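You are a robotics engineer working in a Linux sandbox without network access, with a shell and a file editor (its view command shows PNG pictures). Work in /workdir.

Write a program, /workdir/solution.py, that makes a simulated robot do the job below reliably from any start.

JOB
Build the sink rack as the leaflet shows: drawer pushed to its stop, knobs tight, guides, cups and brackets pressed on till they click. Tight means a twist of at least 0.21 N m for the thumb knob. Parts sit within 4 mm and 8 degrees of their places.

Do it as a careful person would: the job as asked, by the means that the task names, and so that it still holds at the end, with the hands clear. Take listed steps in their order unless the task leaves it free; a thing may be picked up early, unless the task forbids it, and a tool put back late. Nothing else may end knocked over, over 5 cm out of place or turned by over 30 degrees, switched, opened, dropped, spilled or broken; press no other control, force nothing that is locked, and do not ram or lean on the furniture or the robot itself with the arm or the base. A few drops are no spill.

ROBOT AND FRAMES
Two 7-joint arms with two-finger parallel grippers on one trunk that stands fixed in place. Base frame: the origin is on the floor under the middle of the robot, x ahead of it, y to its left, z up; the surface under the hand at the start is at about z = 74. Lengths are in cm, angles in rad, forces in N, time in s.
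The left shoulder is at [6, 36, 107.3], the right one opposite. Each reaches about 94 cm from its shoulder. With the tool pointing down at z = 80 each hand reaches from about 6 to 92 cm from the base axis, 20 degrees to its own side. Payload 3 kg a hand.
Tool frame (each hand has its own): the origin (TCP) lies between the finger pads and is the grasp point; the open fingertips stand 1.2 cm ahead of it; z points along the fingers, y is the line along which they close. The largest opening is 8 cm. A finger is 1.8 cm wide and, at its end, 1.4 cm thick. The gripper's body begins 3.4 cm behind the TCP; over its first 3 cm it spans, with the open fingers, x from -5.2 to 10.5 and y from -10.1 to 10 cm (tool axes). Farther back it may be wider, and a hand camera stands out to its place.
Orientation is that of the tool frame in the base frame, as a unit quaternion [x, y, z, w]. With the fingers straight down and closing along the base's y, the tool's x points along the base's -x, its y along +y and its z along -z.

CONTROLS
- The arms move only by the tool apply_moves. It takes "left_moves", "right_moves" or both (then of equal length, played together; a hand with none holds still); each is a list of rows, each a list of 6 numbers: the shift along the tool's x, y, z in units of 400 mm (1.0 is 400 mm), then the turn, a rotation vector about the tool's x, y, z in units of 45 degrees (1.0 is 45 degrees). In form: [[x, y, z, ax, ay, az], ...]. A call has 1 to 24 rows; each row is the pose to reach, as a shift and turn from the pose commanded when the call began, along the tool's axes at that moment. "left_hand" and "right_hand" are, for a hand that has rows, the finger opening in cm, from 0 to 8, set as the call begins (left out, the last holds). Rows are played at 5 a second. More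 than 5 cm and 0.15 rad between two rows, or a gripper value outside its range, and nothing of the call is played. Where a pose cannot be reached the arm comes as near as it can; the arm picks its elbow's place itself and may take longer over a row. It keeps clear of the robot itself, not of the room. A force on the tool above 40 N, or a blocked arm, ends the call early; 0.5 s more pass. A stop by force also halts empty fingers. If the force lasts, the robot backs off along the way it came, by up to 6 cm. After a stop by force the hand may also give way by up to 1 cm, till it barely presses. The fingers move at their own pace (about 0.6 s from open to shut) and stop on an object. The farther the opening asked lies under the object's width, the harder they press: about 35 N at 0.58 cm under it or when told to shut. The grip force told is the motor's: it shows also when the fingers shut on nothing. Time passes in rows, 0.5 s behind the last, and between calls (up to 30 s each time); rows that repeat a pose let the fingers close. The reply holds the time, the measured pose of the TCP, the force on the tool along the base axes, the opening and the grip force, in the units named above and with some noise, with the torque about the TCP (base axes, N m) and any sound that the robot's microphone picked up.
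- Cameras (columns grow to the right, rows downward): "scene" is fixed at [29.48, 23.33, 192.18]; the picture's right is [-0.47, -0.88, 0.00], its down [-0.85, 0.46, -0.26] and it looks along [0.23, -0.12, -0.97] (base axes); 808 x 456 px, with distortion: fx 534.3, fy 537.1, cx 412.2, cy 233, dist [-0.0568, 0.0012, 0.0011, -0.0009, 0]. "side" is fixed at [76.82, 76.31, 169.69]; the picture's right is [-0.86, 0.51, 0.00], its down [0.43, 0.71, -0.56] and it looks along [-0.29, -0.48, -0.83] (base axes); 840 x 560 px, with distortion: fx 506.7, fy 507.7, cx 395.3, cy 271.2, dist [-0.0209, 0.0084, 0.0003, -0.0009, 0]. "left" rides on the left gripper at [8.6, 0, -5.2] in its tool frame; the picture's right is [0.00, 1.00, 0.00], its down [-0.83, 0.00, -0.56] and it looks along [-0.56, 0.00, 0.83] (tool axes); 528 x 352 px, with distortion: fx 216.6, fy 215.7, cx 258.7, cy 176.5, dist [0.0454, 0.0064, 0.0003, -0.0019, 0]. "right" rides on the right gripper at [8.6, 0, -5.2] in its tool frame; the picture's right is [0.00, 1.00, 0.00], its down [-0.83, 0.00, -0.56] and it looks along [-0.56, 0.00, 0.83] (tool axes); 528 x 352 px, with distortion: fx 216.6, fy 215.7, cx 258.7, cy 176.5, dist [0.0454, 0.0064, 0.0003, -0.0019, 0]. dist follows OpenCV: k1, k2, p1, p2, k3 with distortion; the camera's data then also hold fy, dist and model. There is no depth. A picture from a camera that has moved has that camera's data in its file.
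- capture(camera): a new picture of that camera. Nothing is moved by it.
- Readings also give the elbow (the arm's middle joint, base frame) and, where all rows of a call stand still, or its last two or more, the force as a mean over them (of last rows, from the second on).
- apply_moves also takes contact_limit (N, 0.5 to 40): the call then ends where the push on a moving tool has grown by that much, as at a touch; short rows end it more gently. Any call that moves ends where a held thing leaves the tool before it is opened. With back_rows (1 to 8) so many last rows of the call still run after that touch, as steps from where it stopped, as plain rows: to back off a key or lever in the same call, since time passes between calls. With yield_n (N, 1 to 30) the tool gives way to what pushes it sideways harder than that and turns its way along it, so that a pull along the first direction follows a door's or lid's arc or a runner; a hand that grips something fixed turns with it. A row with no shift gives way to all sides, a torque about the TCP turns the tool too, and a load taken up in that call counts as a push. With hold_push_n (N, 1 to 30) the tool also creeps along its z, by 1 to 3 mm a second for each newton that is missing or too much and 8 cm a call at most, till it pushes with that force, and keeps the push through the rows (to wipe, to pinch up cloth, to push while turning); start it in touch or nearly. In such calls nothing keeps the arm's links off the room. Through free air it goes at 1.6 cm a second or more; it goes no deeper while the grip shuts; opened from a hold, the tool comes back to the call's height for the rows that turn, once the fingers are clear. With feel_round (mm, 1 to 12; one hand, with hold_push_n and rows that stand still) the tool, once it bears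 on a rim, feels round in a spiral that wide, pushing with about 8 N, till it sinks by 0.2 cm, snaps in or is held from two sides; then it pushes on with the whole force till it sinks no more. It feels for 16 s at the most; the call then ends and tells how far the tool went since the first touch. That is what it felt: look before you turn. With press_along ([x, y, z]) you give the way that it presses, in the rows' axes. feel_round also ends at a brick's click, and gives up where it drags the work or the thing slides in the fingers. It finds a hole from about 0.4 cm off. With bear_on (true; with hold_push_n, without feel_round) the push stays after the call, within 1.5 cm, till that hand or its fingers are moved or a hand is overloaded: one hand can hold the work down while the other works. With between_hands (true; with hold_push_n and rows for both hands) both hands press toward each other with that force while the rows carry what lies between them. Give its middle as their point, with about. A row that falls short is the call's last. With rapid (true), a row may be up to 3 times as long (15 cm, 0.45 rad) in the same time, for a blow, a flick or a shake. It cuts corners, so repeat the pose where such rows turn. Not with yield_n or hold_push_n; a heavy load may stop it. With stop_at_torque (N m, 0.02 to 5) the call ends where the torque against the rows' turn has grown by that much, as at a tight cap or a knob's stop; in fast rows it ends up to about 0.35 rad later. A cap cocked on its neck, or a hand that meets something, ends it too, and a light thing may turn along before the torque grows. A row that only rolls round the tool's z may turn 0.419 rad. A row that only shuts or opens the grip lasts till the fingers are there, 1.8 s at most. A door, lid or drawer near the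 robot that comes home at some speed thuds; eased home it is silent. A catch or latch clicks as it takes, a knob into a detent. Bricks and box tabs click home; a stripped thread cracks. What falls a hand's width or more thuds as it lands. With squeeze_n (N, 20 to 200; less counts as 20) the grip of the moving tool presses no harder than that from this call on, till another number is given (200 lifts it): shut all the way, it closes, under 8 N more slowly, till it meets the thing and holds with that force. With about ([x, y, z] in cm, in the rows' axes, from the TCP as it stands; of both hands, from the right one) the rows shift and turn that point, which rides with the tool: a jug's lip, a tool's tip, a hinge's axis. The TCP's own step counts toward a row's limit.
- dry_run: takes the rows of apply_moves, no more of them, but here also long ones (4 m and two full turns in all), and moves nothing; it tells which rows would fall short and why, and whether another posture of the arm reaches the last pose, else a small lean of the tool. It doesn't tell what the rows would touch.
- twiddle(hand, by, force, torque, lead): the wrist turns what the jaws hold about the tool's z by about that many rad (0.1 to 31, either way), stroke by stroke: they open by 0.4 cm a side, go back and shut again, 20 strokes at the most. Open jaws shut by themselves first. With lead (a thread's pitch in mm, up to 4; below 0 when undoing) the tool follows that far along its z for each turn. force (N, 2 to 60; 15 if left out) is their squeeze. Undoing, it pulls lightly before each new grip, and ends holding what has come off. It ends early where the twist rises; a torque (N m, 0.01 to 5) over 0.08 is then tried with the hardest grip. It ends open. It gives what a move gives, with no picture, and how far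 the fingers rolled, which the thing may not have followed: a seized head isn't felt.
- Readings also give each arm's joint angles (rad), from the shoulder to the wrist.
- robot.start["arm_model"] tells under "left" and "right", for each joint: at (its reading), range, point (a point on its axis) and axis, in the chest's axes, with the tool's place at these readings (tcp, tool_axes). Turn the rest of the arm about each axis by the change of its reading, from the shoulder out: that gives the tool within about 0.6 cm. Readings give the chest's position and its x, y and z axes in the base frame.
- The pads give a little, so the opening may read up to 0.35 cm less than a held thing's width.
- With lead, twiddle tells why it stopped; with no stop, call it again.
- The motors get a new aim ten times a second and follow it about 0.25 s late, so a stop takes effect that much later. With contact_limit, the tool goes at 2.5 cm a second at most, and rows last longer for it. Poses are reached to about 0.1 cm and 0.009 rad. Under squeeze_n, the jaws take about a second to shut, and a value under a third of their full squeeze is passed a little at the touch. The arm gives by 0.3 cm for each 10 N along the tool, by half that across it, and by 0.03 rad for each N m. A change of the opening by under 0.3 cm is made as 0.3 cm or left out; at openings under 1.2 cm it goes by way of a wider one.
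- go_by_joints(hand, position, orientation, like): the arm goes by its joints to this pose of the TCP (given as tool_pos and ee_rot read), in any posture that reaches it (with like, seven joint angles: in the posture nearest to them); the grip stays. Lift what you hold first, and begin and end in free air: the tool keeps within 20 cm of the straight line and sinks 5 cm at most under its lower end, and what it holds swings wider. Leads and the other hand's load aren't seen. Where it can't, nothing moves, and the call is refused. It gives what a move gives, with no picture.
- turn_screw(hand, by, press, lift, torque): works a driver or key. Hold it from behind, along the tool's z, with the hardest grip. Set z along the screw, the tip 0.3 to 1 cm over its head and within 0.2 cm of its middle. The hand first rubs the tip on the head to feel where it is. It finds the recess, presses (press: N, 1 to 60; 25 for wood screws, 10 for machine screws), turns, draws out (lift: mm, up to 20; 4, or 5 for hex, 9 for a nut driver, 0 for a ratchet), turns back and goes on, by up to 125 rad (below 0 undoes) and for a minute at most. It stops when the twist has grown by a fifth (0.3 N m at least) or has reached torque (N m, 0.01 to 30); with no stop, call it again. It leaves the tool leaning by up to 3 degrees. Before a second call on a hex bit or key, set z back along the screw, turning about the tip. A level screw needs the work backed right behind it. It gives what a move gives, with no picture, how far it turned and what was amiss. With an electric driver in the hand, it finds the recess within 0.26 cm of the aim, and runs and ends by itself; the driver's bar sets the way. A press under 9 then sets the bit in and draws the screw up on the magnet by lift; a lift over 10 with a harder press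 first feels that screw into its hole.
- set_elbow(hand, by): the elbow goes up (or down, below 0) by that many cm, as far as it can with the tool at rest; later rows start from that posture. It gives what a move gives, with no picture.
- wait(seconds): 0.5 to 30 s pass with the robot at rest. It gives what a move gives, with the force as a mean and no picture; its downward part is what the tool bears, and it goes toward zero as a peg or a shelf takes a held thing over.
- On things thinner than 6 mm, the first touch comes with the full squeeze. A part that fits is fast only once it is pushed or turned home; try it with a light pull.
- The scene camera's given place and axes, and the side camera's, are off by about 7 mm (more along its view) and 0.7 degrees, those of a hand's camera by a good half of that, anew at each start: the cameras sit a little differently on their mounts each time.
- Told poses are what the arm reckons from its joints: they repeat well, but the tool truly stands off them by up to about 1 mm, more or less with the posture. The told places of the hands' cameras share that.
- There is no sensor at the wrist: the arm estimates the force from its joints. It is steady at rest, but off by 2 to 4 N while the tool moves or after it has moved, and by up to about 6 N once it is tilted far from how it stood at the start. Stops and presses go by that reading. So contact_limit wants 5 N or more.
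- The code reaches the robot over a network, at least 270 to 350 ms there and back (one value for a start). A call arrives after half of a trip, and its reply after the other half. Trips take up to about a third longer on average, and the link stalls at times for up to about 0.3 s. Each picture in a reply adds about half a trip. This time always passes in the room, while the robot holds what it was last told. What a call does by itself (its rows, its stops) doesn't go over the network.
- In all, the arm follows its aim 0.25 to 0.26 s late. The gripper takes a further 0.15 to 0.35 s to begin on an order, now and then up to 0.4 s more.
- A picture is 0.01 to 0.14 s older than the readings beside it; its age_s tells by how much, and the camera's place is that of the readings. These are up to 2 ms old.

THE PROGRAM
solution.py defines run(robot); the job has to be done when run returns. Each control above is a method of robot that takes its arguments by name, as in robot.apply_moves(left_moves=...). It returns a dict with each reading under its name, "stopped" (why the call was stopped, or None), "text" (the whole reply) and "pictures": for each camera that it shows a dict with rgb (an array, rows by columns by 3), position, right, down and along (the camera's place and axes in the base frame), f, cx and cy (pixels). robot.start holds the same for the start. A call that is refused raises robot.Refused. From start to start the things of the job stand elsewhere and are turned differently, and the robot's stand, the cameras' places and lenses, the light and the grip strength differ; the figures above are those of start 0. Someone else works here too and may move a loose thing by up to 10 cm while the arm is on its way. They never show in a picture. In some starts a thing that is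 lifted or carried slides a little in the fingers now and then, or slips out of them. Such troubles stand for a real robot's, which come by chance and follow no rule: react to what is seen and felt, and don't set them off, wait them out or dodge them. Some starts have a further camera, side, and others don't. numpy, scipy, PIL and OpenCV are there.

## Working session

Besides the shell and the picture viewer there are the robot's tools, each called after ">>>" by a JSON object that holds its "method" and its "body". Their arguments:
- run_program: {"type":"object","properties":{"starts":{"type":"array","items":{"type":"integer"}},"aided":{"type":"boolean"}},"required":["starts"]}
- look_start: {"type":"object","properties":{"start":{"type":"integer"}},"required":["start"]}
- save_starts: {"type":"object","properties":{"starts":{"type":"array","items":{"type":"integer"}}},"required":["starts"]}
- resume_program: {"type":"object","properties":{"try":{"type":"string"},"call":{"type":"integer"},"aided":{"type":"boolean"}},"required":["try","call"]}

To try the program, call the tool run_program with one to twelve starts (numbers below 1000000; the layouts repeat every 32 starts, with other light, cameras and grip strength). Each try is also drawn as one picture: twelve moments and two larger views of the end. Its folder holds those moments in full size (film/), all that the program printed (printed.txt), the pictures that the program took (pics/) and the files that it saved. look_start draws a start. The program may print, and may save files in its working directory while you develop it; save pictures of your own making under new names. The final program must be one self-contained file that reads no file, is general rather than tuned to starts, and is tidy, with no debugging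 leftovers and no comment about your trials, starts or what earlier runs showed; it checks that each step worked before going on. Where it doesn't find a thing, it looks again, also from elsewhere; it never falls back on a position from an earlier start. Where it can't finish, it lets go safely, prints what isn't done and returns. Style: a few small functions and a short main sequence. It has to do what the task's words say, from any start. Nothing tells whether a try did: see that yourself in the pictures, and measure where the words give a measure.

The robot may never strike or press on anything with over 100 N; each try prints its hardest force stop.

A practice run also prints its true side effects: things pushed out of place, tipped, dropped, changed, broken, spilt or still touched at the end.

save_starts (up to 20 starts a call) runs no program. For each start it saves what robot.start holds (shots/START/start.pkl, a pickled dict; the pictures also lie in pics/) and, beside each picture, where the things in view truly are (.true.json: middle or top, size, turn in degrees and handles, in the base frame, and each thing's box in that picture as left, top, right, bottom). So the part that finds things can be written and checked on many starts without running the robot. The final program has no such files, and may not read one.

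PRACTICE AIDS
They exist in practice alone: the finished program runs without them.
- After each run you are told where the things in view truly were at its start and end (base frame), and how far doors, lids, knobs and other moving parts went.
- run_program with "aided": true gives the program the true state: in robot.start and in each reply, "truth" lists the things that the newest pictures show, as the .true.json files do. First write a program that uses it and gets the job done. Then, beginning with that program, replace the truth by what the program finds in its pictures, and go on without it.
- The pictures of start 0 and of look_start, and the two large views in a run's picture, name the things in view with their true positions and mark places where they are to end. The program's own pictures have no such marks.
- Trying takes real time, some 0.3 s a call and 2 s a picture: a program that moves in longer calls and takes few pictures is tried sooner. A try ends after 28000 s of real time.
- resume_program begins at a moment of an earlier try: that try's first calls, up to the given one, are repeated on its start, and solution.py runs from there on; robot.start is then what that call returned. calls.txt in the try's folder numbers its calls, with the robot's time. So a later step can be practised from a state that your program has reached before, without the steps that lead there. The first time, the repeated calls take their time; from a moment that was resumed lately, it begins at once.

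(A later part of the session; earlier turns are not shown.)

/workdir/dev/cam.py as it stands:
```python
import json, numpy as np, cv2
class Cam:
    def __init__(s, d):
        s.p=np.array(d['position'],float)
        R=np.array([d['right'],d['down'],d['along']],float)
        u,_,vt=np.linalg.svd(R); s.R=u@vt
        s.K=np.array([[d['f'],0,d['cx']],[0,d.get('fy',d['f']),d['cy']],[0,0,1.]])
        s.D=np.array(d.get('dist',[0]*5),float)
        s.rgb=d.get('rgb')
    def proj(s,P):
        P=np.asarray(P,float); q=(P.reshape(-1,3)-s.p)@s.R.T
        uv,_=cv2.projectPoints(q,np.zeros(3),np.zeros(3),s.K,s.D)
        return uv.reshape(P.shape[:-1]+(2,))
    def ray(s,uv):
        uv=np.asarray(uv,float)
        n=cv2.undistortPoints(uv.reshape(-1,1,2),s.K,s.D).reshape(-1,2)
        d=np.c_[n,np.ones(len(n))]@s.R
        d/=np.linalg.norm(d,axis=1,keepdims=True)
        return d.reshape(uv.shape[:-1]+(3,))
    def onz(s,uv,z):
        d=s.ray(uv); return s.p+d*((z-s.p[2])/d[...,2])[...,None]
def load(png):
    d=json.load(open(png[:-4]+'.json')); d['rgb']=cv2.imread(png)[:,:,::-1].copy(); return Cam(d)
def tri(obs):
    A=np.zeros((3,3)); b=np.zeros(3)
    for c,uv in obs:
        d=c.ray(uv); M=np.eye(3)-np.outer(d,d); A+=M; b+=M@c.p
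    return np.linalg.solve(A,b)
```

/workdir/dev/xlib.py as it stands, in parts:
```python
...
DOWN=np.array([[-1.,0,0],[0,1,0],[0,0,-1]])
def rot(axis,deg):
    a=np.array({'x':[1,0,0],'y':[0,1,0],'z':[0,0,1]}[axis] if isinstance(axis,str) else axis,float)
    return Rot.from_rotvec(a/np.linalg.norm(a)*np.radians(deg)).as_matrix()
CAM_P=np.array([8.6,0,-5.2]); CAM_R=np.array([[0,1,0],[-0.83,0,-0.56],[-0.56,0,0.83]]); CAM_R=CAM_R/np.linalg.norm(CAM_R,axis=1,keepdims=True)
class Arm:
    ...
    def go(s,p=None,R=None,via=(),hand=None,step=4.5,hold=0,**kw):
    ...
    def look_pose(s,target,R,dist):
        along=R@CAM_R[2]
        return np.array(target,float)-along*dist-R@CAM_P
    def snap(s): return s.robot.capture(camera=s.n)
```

View /workdir/v/a.png

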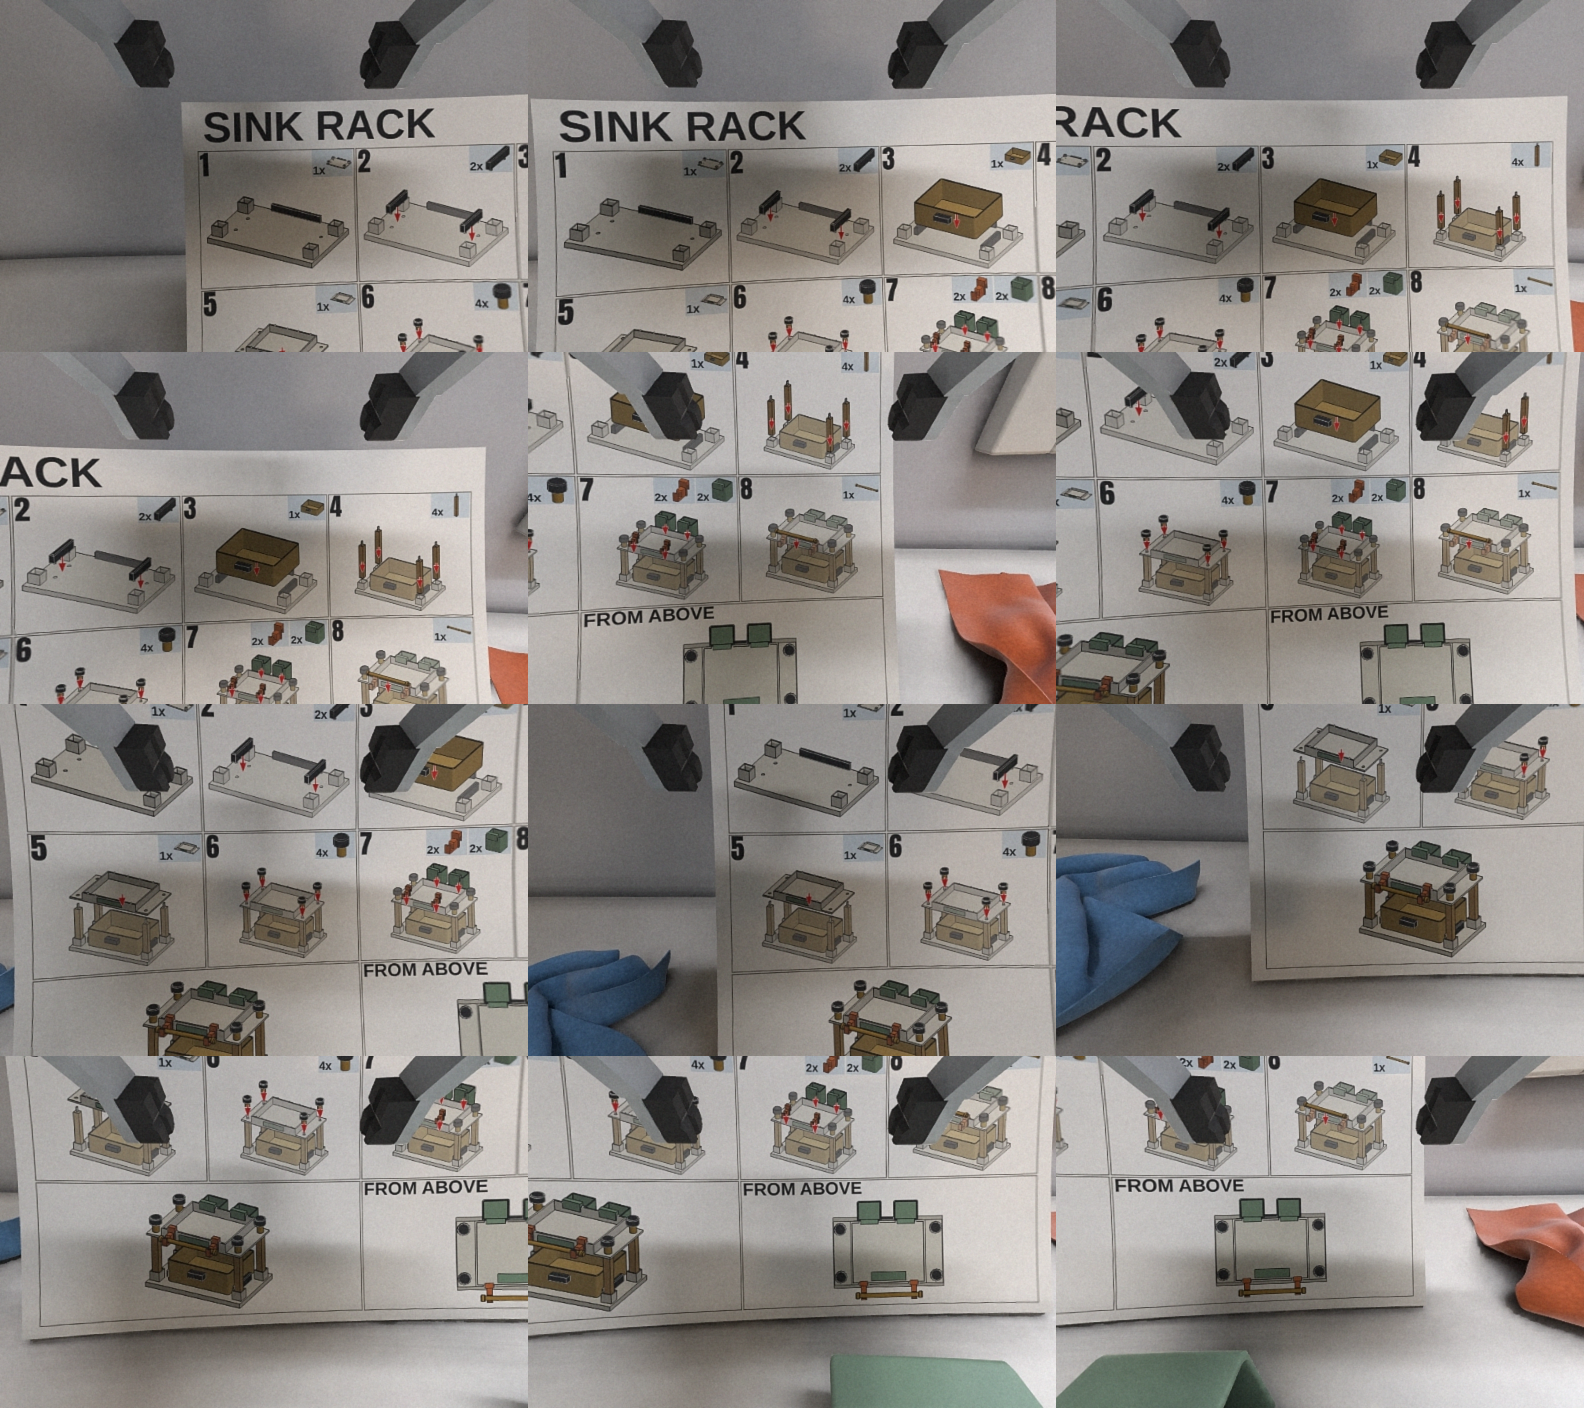

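```bash
cd /workdir/dev; cat > e1.py <<'E'
def run(robot):
    L=Arm(robot,'left'); Rr=Arm(robot,'right')
    r=Rr.go([55,-35,108])
    R=rot('y',-45)@DOWN
    L.go([70,25,102],R)
    n=np.array([-0.866,0,0.5])
    for h,y in ((21,32),(21,22),(21,12),(13.5,32),(13.5,22),(13.5,12),(13.5,3),(5,27),(5,7)):
        tg=np.array([81+h*0.5,y,74.5+h*0.866])
        up=np.array([0.5,0,0.866])
        p=tg+n*10.0-R@CAM_P-up*2
        print(p, (p-tg)@n)
        r=L.go(p,R,contact_limit=8) if 0 else L.go(p,R)
        r=L.snap()
E
python3 - <<'E'
from cam import *
import glob
fs=sorted(glob.glob('/workdir/runs/004_start0/pics/*left.png'))[1:]
c=[load(f) for f in fs]
def f(i,x,y): 
    x-=528*(i%3); y-=352*(i//3); return (c[i],(527-x,351-y))
print(tri([f(0,358,150),f(1,731,147),f(2,1097,147)]))
print(tri([f(9,363,1180),f(10,742,1180),f(11,1113,1177)]))
print(tri([f(10,1044,1313),f(11,1423,1305)]))
print(tri([f(8,1253,980),f(9,29,1339)]))
E
```

```text
[93.12024323 27.16994376 98.71579372]
[84.88898178 16.70357121 83.58309435]
[81.79731376 -4.42461208 74.85471114]
[79.31047348 37.62773666 75.10346757]
```

```bash
cd /workdir/dev; cat > e1.py <<'E'
def run(robot):
    L=Arm(robot,'left'); Rr=Arm(robot,'right')
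    r=Rr.go([55,-35,108])
    P1,P3,P4=np.array([[93.12,27.17,98.72],[81.8,-4.42,74.85],[79.31,37.63,75.1]])
    ex=(P3-P4)/np.linalg.norm(P3-P4); n=np.cross(ex,P1-P4); n/=np.linalg.norm(n); up=np.cross(n,ex)
    print(ex,up,n)
    R=rot('z',3.4)@rot('y',-45)@DOWN
    L.go([70,25,102],R)
    for h,u in ((23,6),(23,16),(23,26),(14.5,6),(14.5,16),(14.5,26),(14.5,35),(6.5,11),(6.5,31)):
        tg=P4+ex*u+up*h
        p=tg+n*10.3-R@CAM_P-up*2.5
        print(p, (p-tg)@n)
        r=L.go(p,R)
        r=L.snap()
E
cat xlib.py e1.py > ../solution.py
```

```text
(no output)
```

>>> {"method": "run_program", "body": {"starts": [0]}}

```text
start 0: the program ran to its end; ended at 27 s after 20 calls; force stops 0; side effects: none; picture: runs/005_start0/film.png
truly, at the start (base frame, cm): rack base middle [57.7, 16.5, 75.9], turned -87.0 degrees; rack drawer middle [62.7, -9.0, 77.4], turned -90.0 degrees; rack post middle [50.3, 57.6, 81.4], turned -90.0 degrees; rack post middle [50.3, 51.2, 81.4], turned -90.0 degrees; rack post middle [50.3, 44.8, 81.4], turned -90.0 degrees; rack post middle [50.3, 38.4, 81.4], turned -90.0 degrees; rack shelf middle [62.3, 48.0, 76.0], turned -90.0 degrees; rag rod middle [42.2, -13.0, 75.7], turned -90.0 degrees; drawer guide middle [63.2, -34.2, 74.5], turned 34.0 degrees; drawer guide middle [38.5, -31.9, 74.5], turned 21.0 degrees; thumb knob middle [62.3, 65.5, 75.4], turned 144.0 degrees; thumb knob middle [46.0, 59.4, 75.9], turned -95.0 degrees; thumb knob middle [42.9, 54.7, 75.8], turned -156.0 degrees; thumb knob middle [38.7, 38.6, 75.8], turned 159.0 degrees; brush cup middle [73.3, 8.1, 76.4], turned -6.0 degrees; rail bracket middle [49.1, -3.5, 75.2], turned -130.0 degrees
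truly, at the end (base frame, cm): rack base middle [57.7, 16.5, 75.9], turned -87.0 degrees; rack drawer middle [62.7, -9.0, 77.4], turned -90.0 degrees; rack post middle [50.3, 57.6, 81.4], turned -90.0 degrees; rack post middle [50.3, 51.2, 81.4], turned -90.0 degrees; rack post middle [50.3, 44.8, 81.4], turned -90.0 degrees; rack post middle [50.3, 38.4, 81.4], turned -90.0 degrees; rack shelf middle [62.3, 48.0, 76.0], turned -90.0 degrees; rag rod middle [42.2, -13.0, 75.7], turned -90.0 degrees; drawer guide middle [63.2, -34.2, 74.5], turned 34.0 degrees; drawer guide middle [38.5, -31.9, 74.5], turned 21.0 degrees; thumb knob middle [62.3, 65.5, 75.4], turned 144.0 degrees; thumb knob middle [46.0, 59.4, 75.9], turned -95.0 degrees; thumb knob middle [42.9, 54.7, 75.8], turned -156.0 degrees; thumb knob middle [38.7, 38.6, 75.8], turned 159.0 degrees; brush cup middle [73.3, 8.1, 76.4], turned -6.0 degrees; rail bracket middle [49.1, -3.5, 75.2], turned -130.0 degrees
[ 0.05911063 -0.9982338  -0.0059348 ] [0.48533771 0.02354313 0.87400974] [-0.87232634 -0.05454365  0.48587215]
[ 90.37002314  32.14014764 100.39023713] 2.939308947103275
[ 90.96112948  22.15780968 100.33088911] 2.939308947103275
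[ 91.55223581  12.17547172 100.27154108] 2.939308947103275
[86.24465264 31.94003106 92.9611543 ] 2.939308947103275
[86.83575898 21.95769311 92.90180628] 2.939308947103275
[87.42686532 11.97535515 92.84245825] 2.939308947103275
[87.95886103  2.99125099 92.78904503] 2.939308947103275
[82.65750417 26.76051708 85.93940234] 2.9393089471032625
[83.83971685  6.79584116 85.82070628] 2.939308947103275
```

```bash
cd /workdir; cat > dev/mont.py <<'E'
import cv2,glob,numpy as np,sys,argparse
a=argparse.ArgumentParser(); a.add_argument('run'); a.add_argument('-i',default=':'); a.add_argument('-c',type=int,default=3); a.add_argument('-s',type=float,default=1); a.add_argument('-o',default='a'); a.add_argument('-f',action='store_true'); a.add_argument('-g',type=float,default=1.0); a.add_argument('-k',default='')
a=a.parse_args()
run=glob.glob('/workdir/runs/%03d_*'%int(a.run))[0]
fs=[f for f in sorted(glob.glob(run+'/pics/*%s.png'%a.k),key=lambda f:int(f.split('/')[-1].split('_')[0])) if '/000_' not in f]
idx=list(range(len(fs)))
if ':' in a.i: idx=eval('idx[%s]'%a.i)
else: idx=[idx[int(x)] for x in a.i.split(',')]
ims=[]
for i in idx:
    im=cv2.imread(fs[i])
    if im.shape[:2]!=(352,528): im=cv2.resize(im,(528,352),interpolation=cv2.INTER_AREA)
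    elif a.f: im=im[::-1,::-1].copy()
    im=(255*(im/255.)**(1/a.g)).astype(np.uint8)
    im=cv2.resize(im,None,fx=a.s,fy=a.s,interpolation=cv2.INTER_CUBIC)
    cv2.putText(im,'%d %s'%(i,fs[i].split('/')[-1][:-4]),(4,14),0,0.5,(0,255,255),1); ims.append(im)
while len(ims)%a.c: ims.append(ims[0]*0)
cv2.imwrite('/workdir/v/%s.png'%a.o,np.vstack([np.hstack(ims[i:i+a.c]) for i in range(0,len(ims),a.c)])); print(len(fs))
E
python3 dev/mont.py 5 -i 0,1,2,4 -c 2 -s 1.7 -f -g 1.5 -o a;python3 dev/mont.py 5 -i 5,6,7,8 -c 2 -s 1.7 -f -g 1.5 -o b
```

```text
9
9
```

View /workdir/v/a.png

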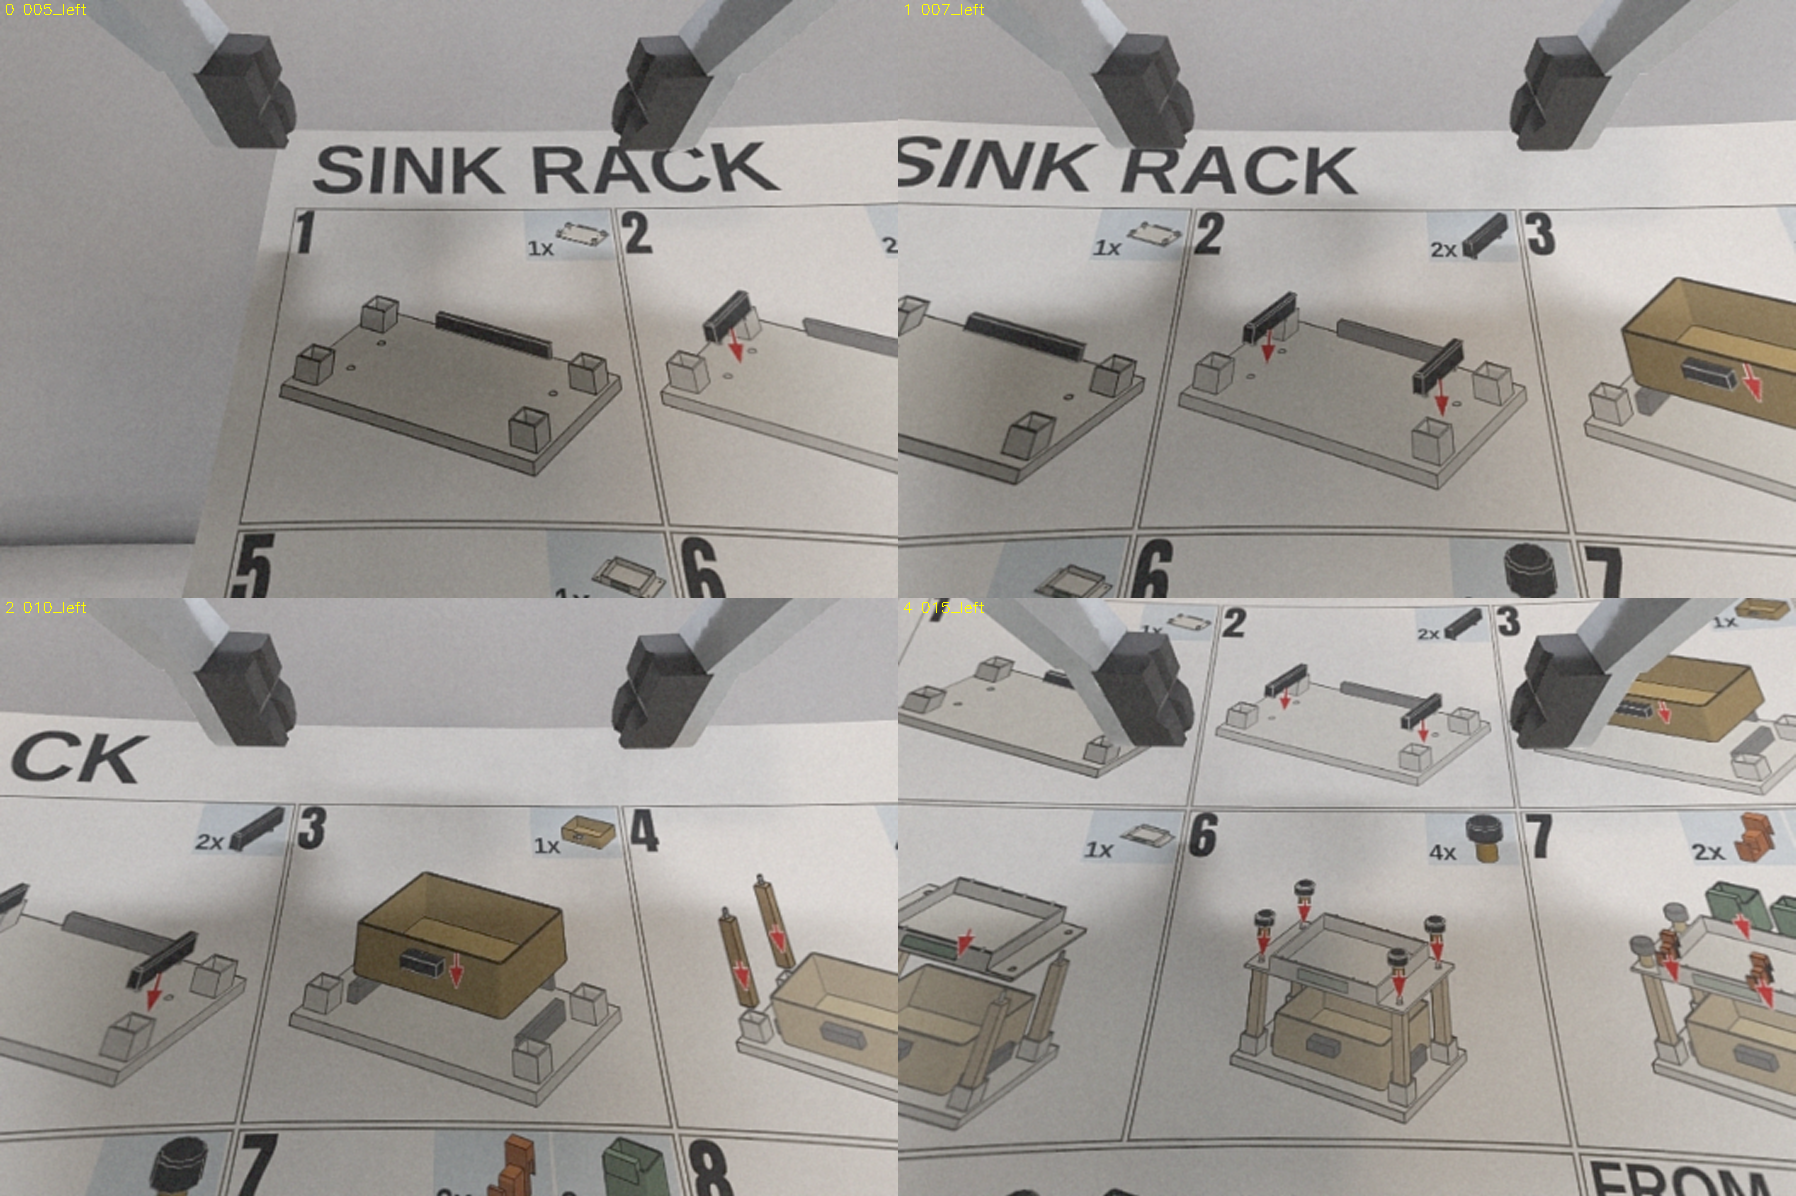

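View /workdir/v/b.png

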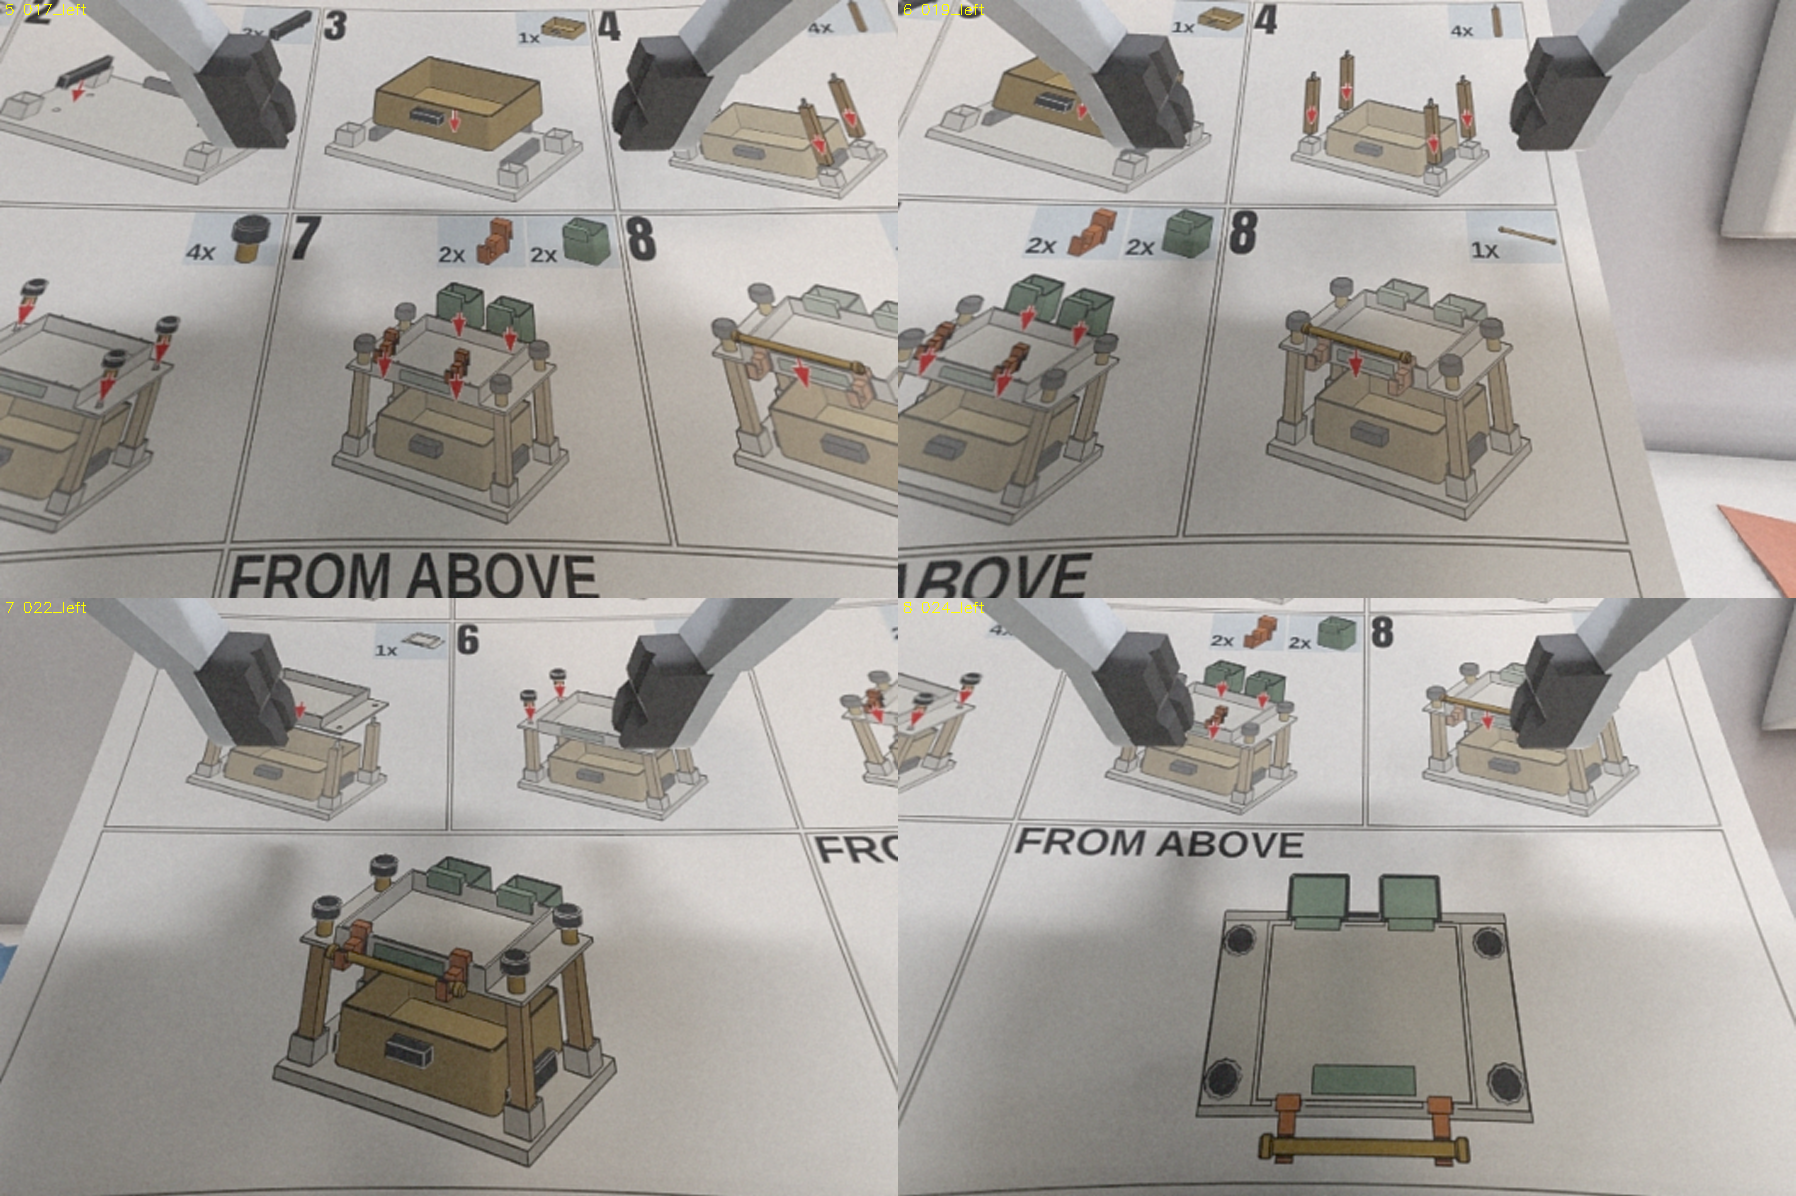

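```bash
cd /workdir/dev; cat > e1.py <<'E'
def orbit(A,tg,d,yaws,pitch=0,safe=92):
    first=True
    for y in yaws:
        R=rot('z',y)@rot('y',-pitch)@DOWN
        p=A.look_pose(np.array(tg,float),R,d)
        if first:
            A.go([p[0],p[1],max(p[2],safe)],R,via=[([A.p[0],A.p[1],max(A.p[2],safe)],A.R)])
        first=False
        A.go(p,R,hold=1); print(p.round(1),A.p); A.snap()
def run(robot):
    L=Arm(robot,'left'); Rr=Arm(robot,'right')
    L.go([50,55,108])
    orbit(Rr,[63.2,-34.2,74.5],12,[-60,0,60,120,180])
    orbit(Rr,[75,-26,74.8],12,[120,60,0,-60])
    orbit(Rr,[49.1,-3.5,75.2],16,[-60,0,60,120])
    orbit(Rr,[73.3,8.1,76.4],17,[120,60,0,-60])
    orbit(Rr,[49,-11,77],17,[-60,0,60,120,180])
    orbit(Rr,[42,-13,76],17,[180,120,60,0])
    orbit(Rr,[62.7,-9,78],22,[0,90,180])
    orbit(Rr,[57.7,16.5,76],24,[90,0,-60])
    Rr.go([55,-35,108],DOWN,via=[([Rr.p[0],Rr.p[1],100],Rr.R)])
    orbit(L,[62.3,65.5,75.4],13,[0,-30,-90],safe=100)
    orbit(L,[62.3,48,77],25,[-90,-180,0],safe=100)
    orbit(L,[50.3,48,86],17,[0,-60,-120],safe=100)
E
cat xlib.py e1.py > ../solution.py
```

```text
(no output)
```

>>> {"method": "run_program", "body": {"starts": [0]}}

```text
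start 0: the program ran to its end; ended at 157 s after 96 calls; force stops 0; side effects: none; picture: runs/006_start0/film.png
truly, at the start (base frame, cm): rack base middle [57.7, 16.5, 75.9], turned -87.0 degrees; rack drawer middle [62.7, -9.0, 77.4], turned -90.0 degrees; rack post middle [50.3, 57.6, 81.4], turned -90.0 degrees; rack post middle [50.3, 51.2, 81.4], turned -90.0 degrees; rack post middle [50.3, 44.8, 81.4], turned -90.0 degrees; rack post middle [50.3, 38.4, 81.4], turned -90.0 degrees; rack shelf middle [62.3, 48.0, 76.0], turned -90.0 degrees; rag rod middle [42.2, -13.0, 75.7], turned -90.0 degrees; drawer guide middle [63.2, -34.2, 74.5], turned 34.0 degrees; drawer guide middle [38.5, -31.9, 74.5], turned 21.0 degrees; thumb knob middle [62.3, 65.5, 75.4], turned 144.0 degrees; thumb knob middle [46.0, 59.4, 75.9], turned -95.0 degrees; thumb knob middle [42.9, 54.7, 75.8], turned -156.0 degrees; thumb knob middle [38.7, 38.6, 75.8], turned 159.0 degrees; brush cup middle [73.3, 8.1, 76.4], turned -6.0 degrees; rail bracket middle [49.1, -3.5, 75.2], turned -130.0 degrees
truly, at the end (base frame, cm): rack base middle [57.7, 16.5, 75.9], turned -87.0 degrees; rack drawer middle [62.7, -9.0, 77.4], turned -90.0 degrees; rack post middle [50.3, 57.6, 81.4], turned -90.0 degrees; rack post middle [50.3, 51.2, 81.4], turned -90.0 degrees; rack post middle [50.3, 44.8, 81.4], turned -90.0 degrees; rack post middle [50.3, 38.4, 81.4], turned -90.0 degrees; rack shelf middle [62.3, 48.0, 76.0], turned -90.0 degrees; rag rod middle [42.2, -13.0, 75.7], turned -90.0 degrees; drawer guide middle [63.2, -34.2, 74.5], turned 34.0 degrees; drawer guide middle [38.5, -31.9, 74.5], turned 21.0 degrees; thumb knob middle [67.8, 72.4, 75.3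], turned 135.0 degrees; thumb knob middle [46.0, 59.4, 75.9], turned -95.0 degrees; thumb knob middle [42.9, 54.7, 75.8], turned -156.0 degrees; thumb knob middle [38.7, 38.6, 75.8], turned 159.0 degrees; brush cup middle [73.3, 8.1, 76.4], turned -6.0 degrees; rail bracket middle [49.1, -3.5, 75.2], turned -130.0 degrees
[ 64.1 -35.8  79.2] [ 64.19 -35.78  79.28]
[ 65.1 -34.2  79.2] [ 65.05 -34.24  79.24]
[ 64.1 -32.6  79.2] [ 64.19 -32.59  79.17]
[ 62.3 -32.6  79.2] [ 62.25 -32.56  79.3 ]
[ 61.3 -34.2  79.2] [ 61.3  -34.2   79.28]
[ 74.1 -24.4  79.5] [ 74.06 -24.25  79.55]
[ 75.9 -24.4  79.5] [ 75.99 -24.34  79.61]
[ 76.9 -26.   79.5] [ 76.85 -26.04  79.5 ]
[ 75.9 -27.6  79.5] [ 75.9  -27.63  79.64]
[48.9 -3.2 83.3] [48.89 -3.11 83.19]
[48.8 -3.5 83.3] [48.76 -3.51 83.3 ]
[48.9 -3.8 83.3] [48.94 -3.81 83.28]
[49.3 -3.8 83.3] [49.3  -3.82 83.23]
[73.8  7.3 85.3] [73.83  7.31 85.23]
[72.8  7.3 85.3] [72.83  7.35 85.33]
[72.4  8.1 85.3] [72.36  8.08 85.24]
[72.8  8.9 85.3] [72.89  8.94 85.29]
[ 48.5 -10.2  85.9] [ 48.56 -10.19  85.92]
[ 48.1 -11.   85.9] [ 48.12 -11.07  85.91]
[ 48.5 -11.8  85.9] [ 48.49 -11.73  85.83]
[ 49.5 -11.8  85.9] [ 49.46 -11.82  85.95]
[ 49.9 -11.   85.9] [ 49.95 -10.96  85.9 ]
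[ 42.9 -13.   84.9] [ 42.89 -12.97  84.91]
[ 42.5 -13.8  84.9] [ 42.47 -13.79  84.91]
[ 41.5 -13.8  84.9] [ 41.53 -13.8   84.81]
[ 41.1 -13.   84.9] [ 41.14 -13.02  84.9 ]
[59. -9. 91.] [58.92 -8.94 91.01]
[ 62.7 -12.7  91. ] [ 62.69 -12.8   91.  ]
[66.4 -9.  91. ] [66.41 -8.94 91.1 ]
[57.7 11.7 90.7] [57.72 11.74 90.72]
[52.9 16.5 90.7] [52.87 16.46 90.76]
[55.3 20.7 90.7] [55.28 20.69 90.66]
[63.6 65.5 81. ] [63.65 65.59 81.02]
[63.5 64.8 81. ] [63.45 64.84 80.95]
[62.3 64.2 81. ] [62.29 64.2  80.93]
[62.3 53.4 92.5] [62.37 53.42 92.57]
[67.7 48.  92.5] [67.69 47.99 92.59]
[56.9 48.  92.5] [56.9  47.95 92.59]
[49.4 48.  94.9] [49.32 48.   94.96]
[49.8 48.8 94.9] [49.88 48.82 94.86]
[50.8 48.8 94.9] [50.76 48.81 94.9 ]
```

```bash
cd /workdir; python3 dev/mont.py 6 -i 0:12 -c 3 -s 1.15 -f -g 1.3 -o a;python3 dev/mont.py 6 -i 12:24 -c 3 -s 1.15 -f -g 1.3 -o b; python3 dev/mont.py 6 -i 26,27,28,29,30,31,32,33,35,36,37,38,39,40,25 -c 3 -s 1.15 -f -g 1.3 -o c
```

```text
41
41
41
```

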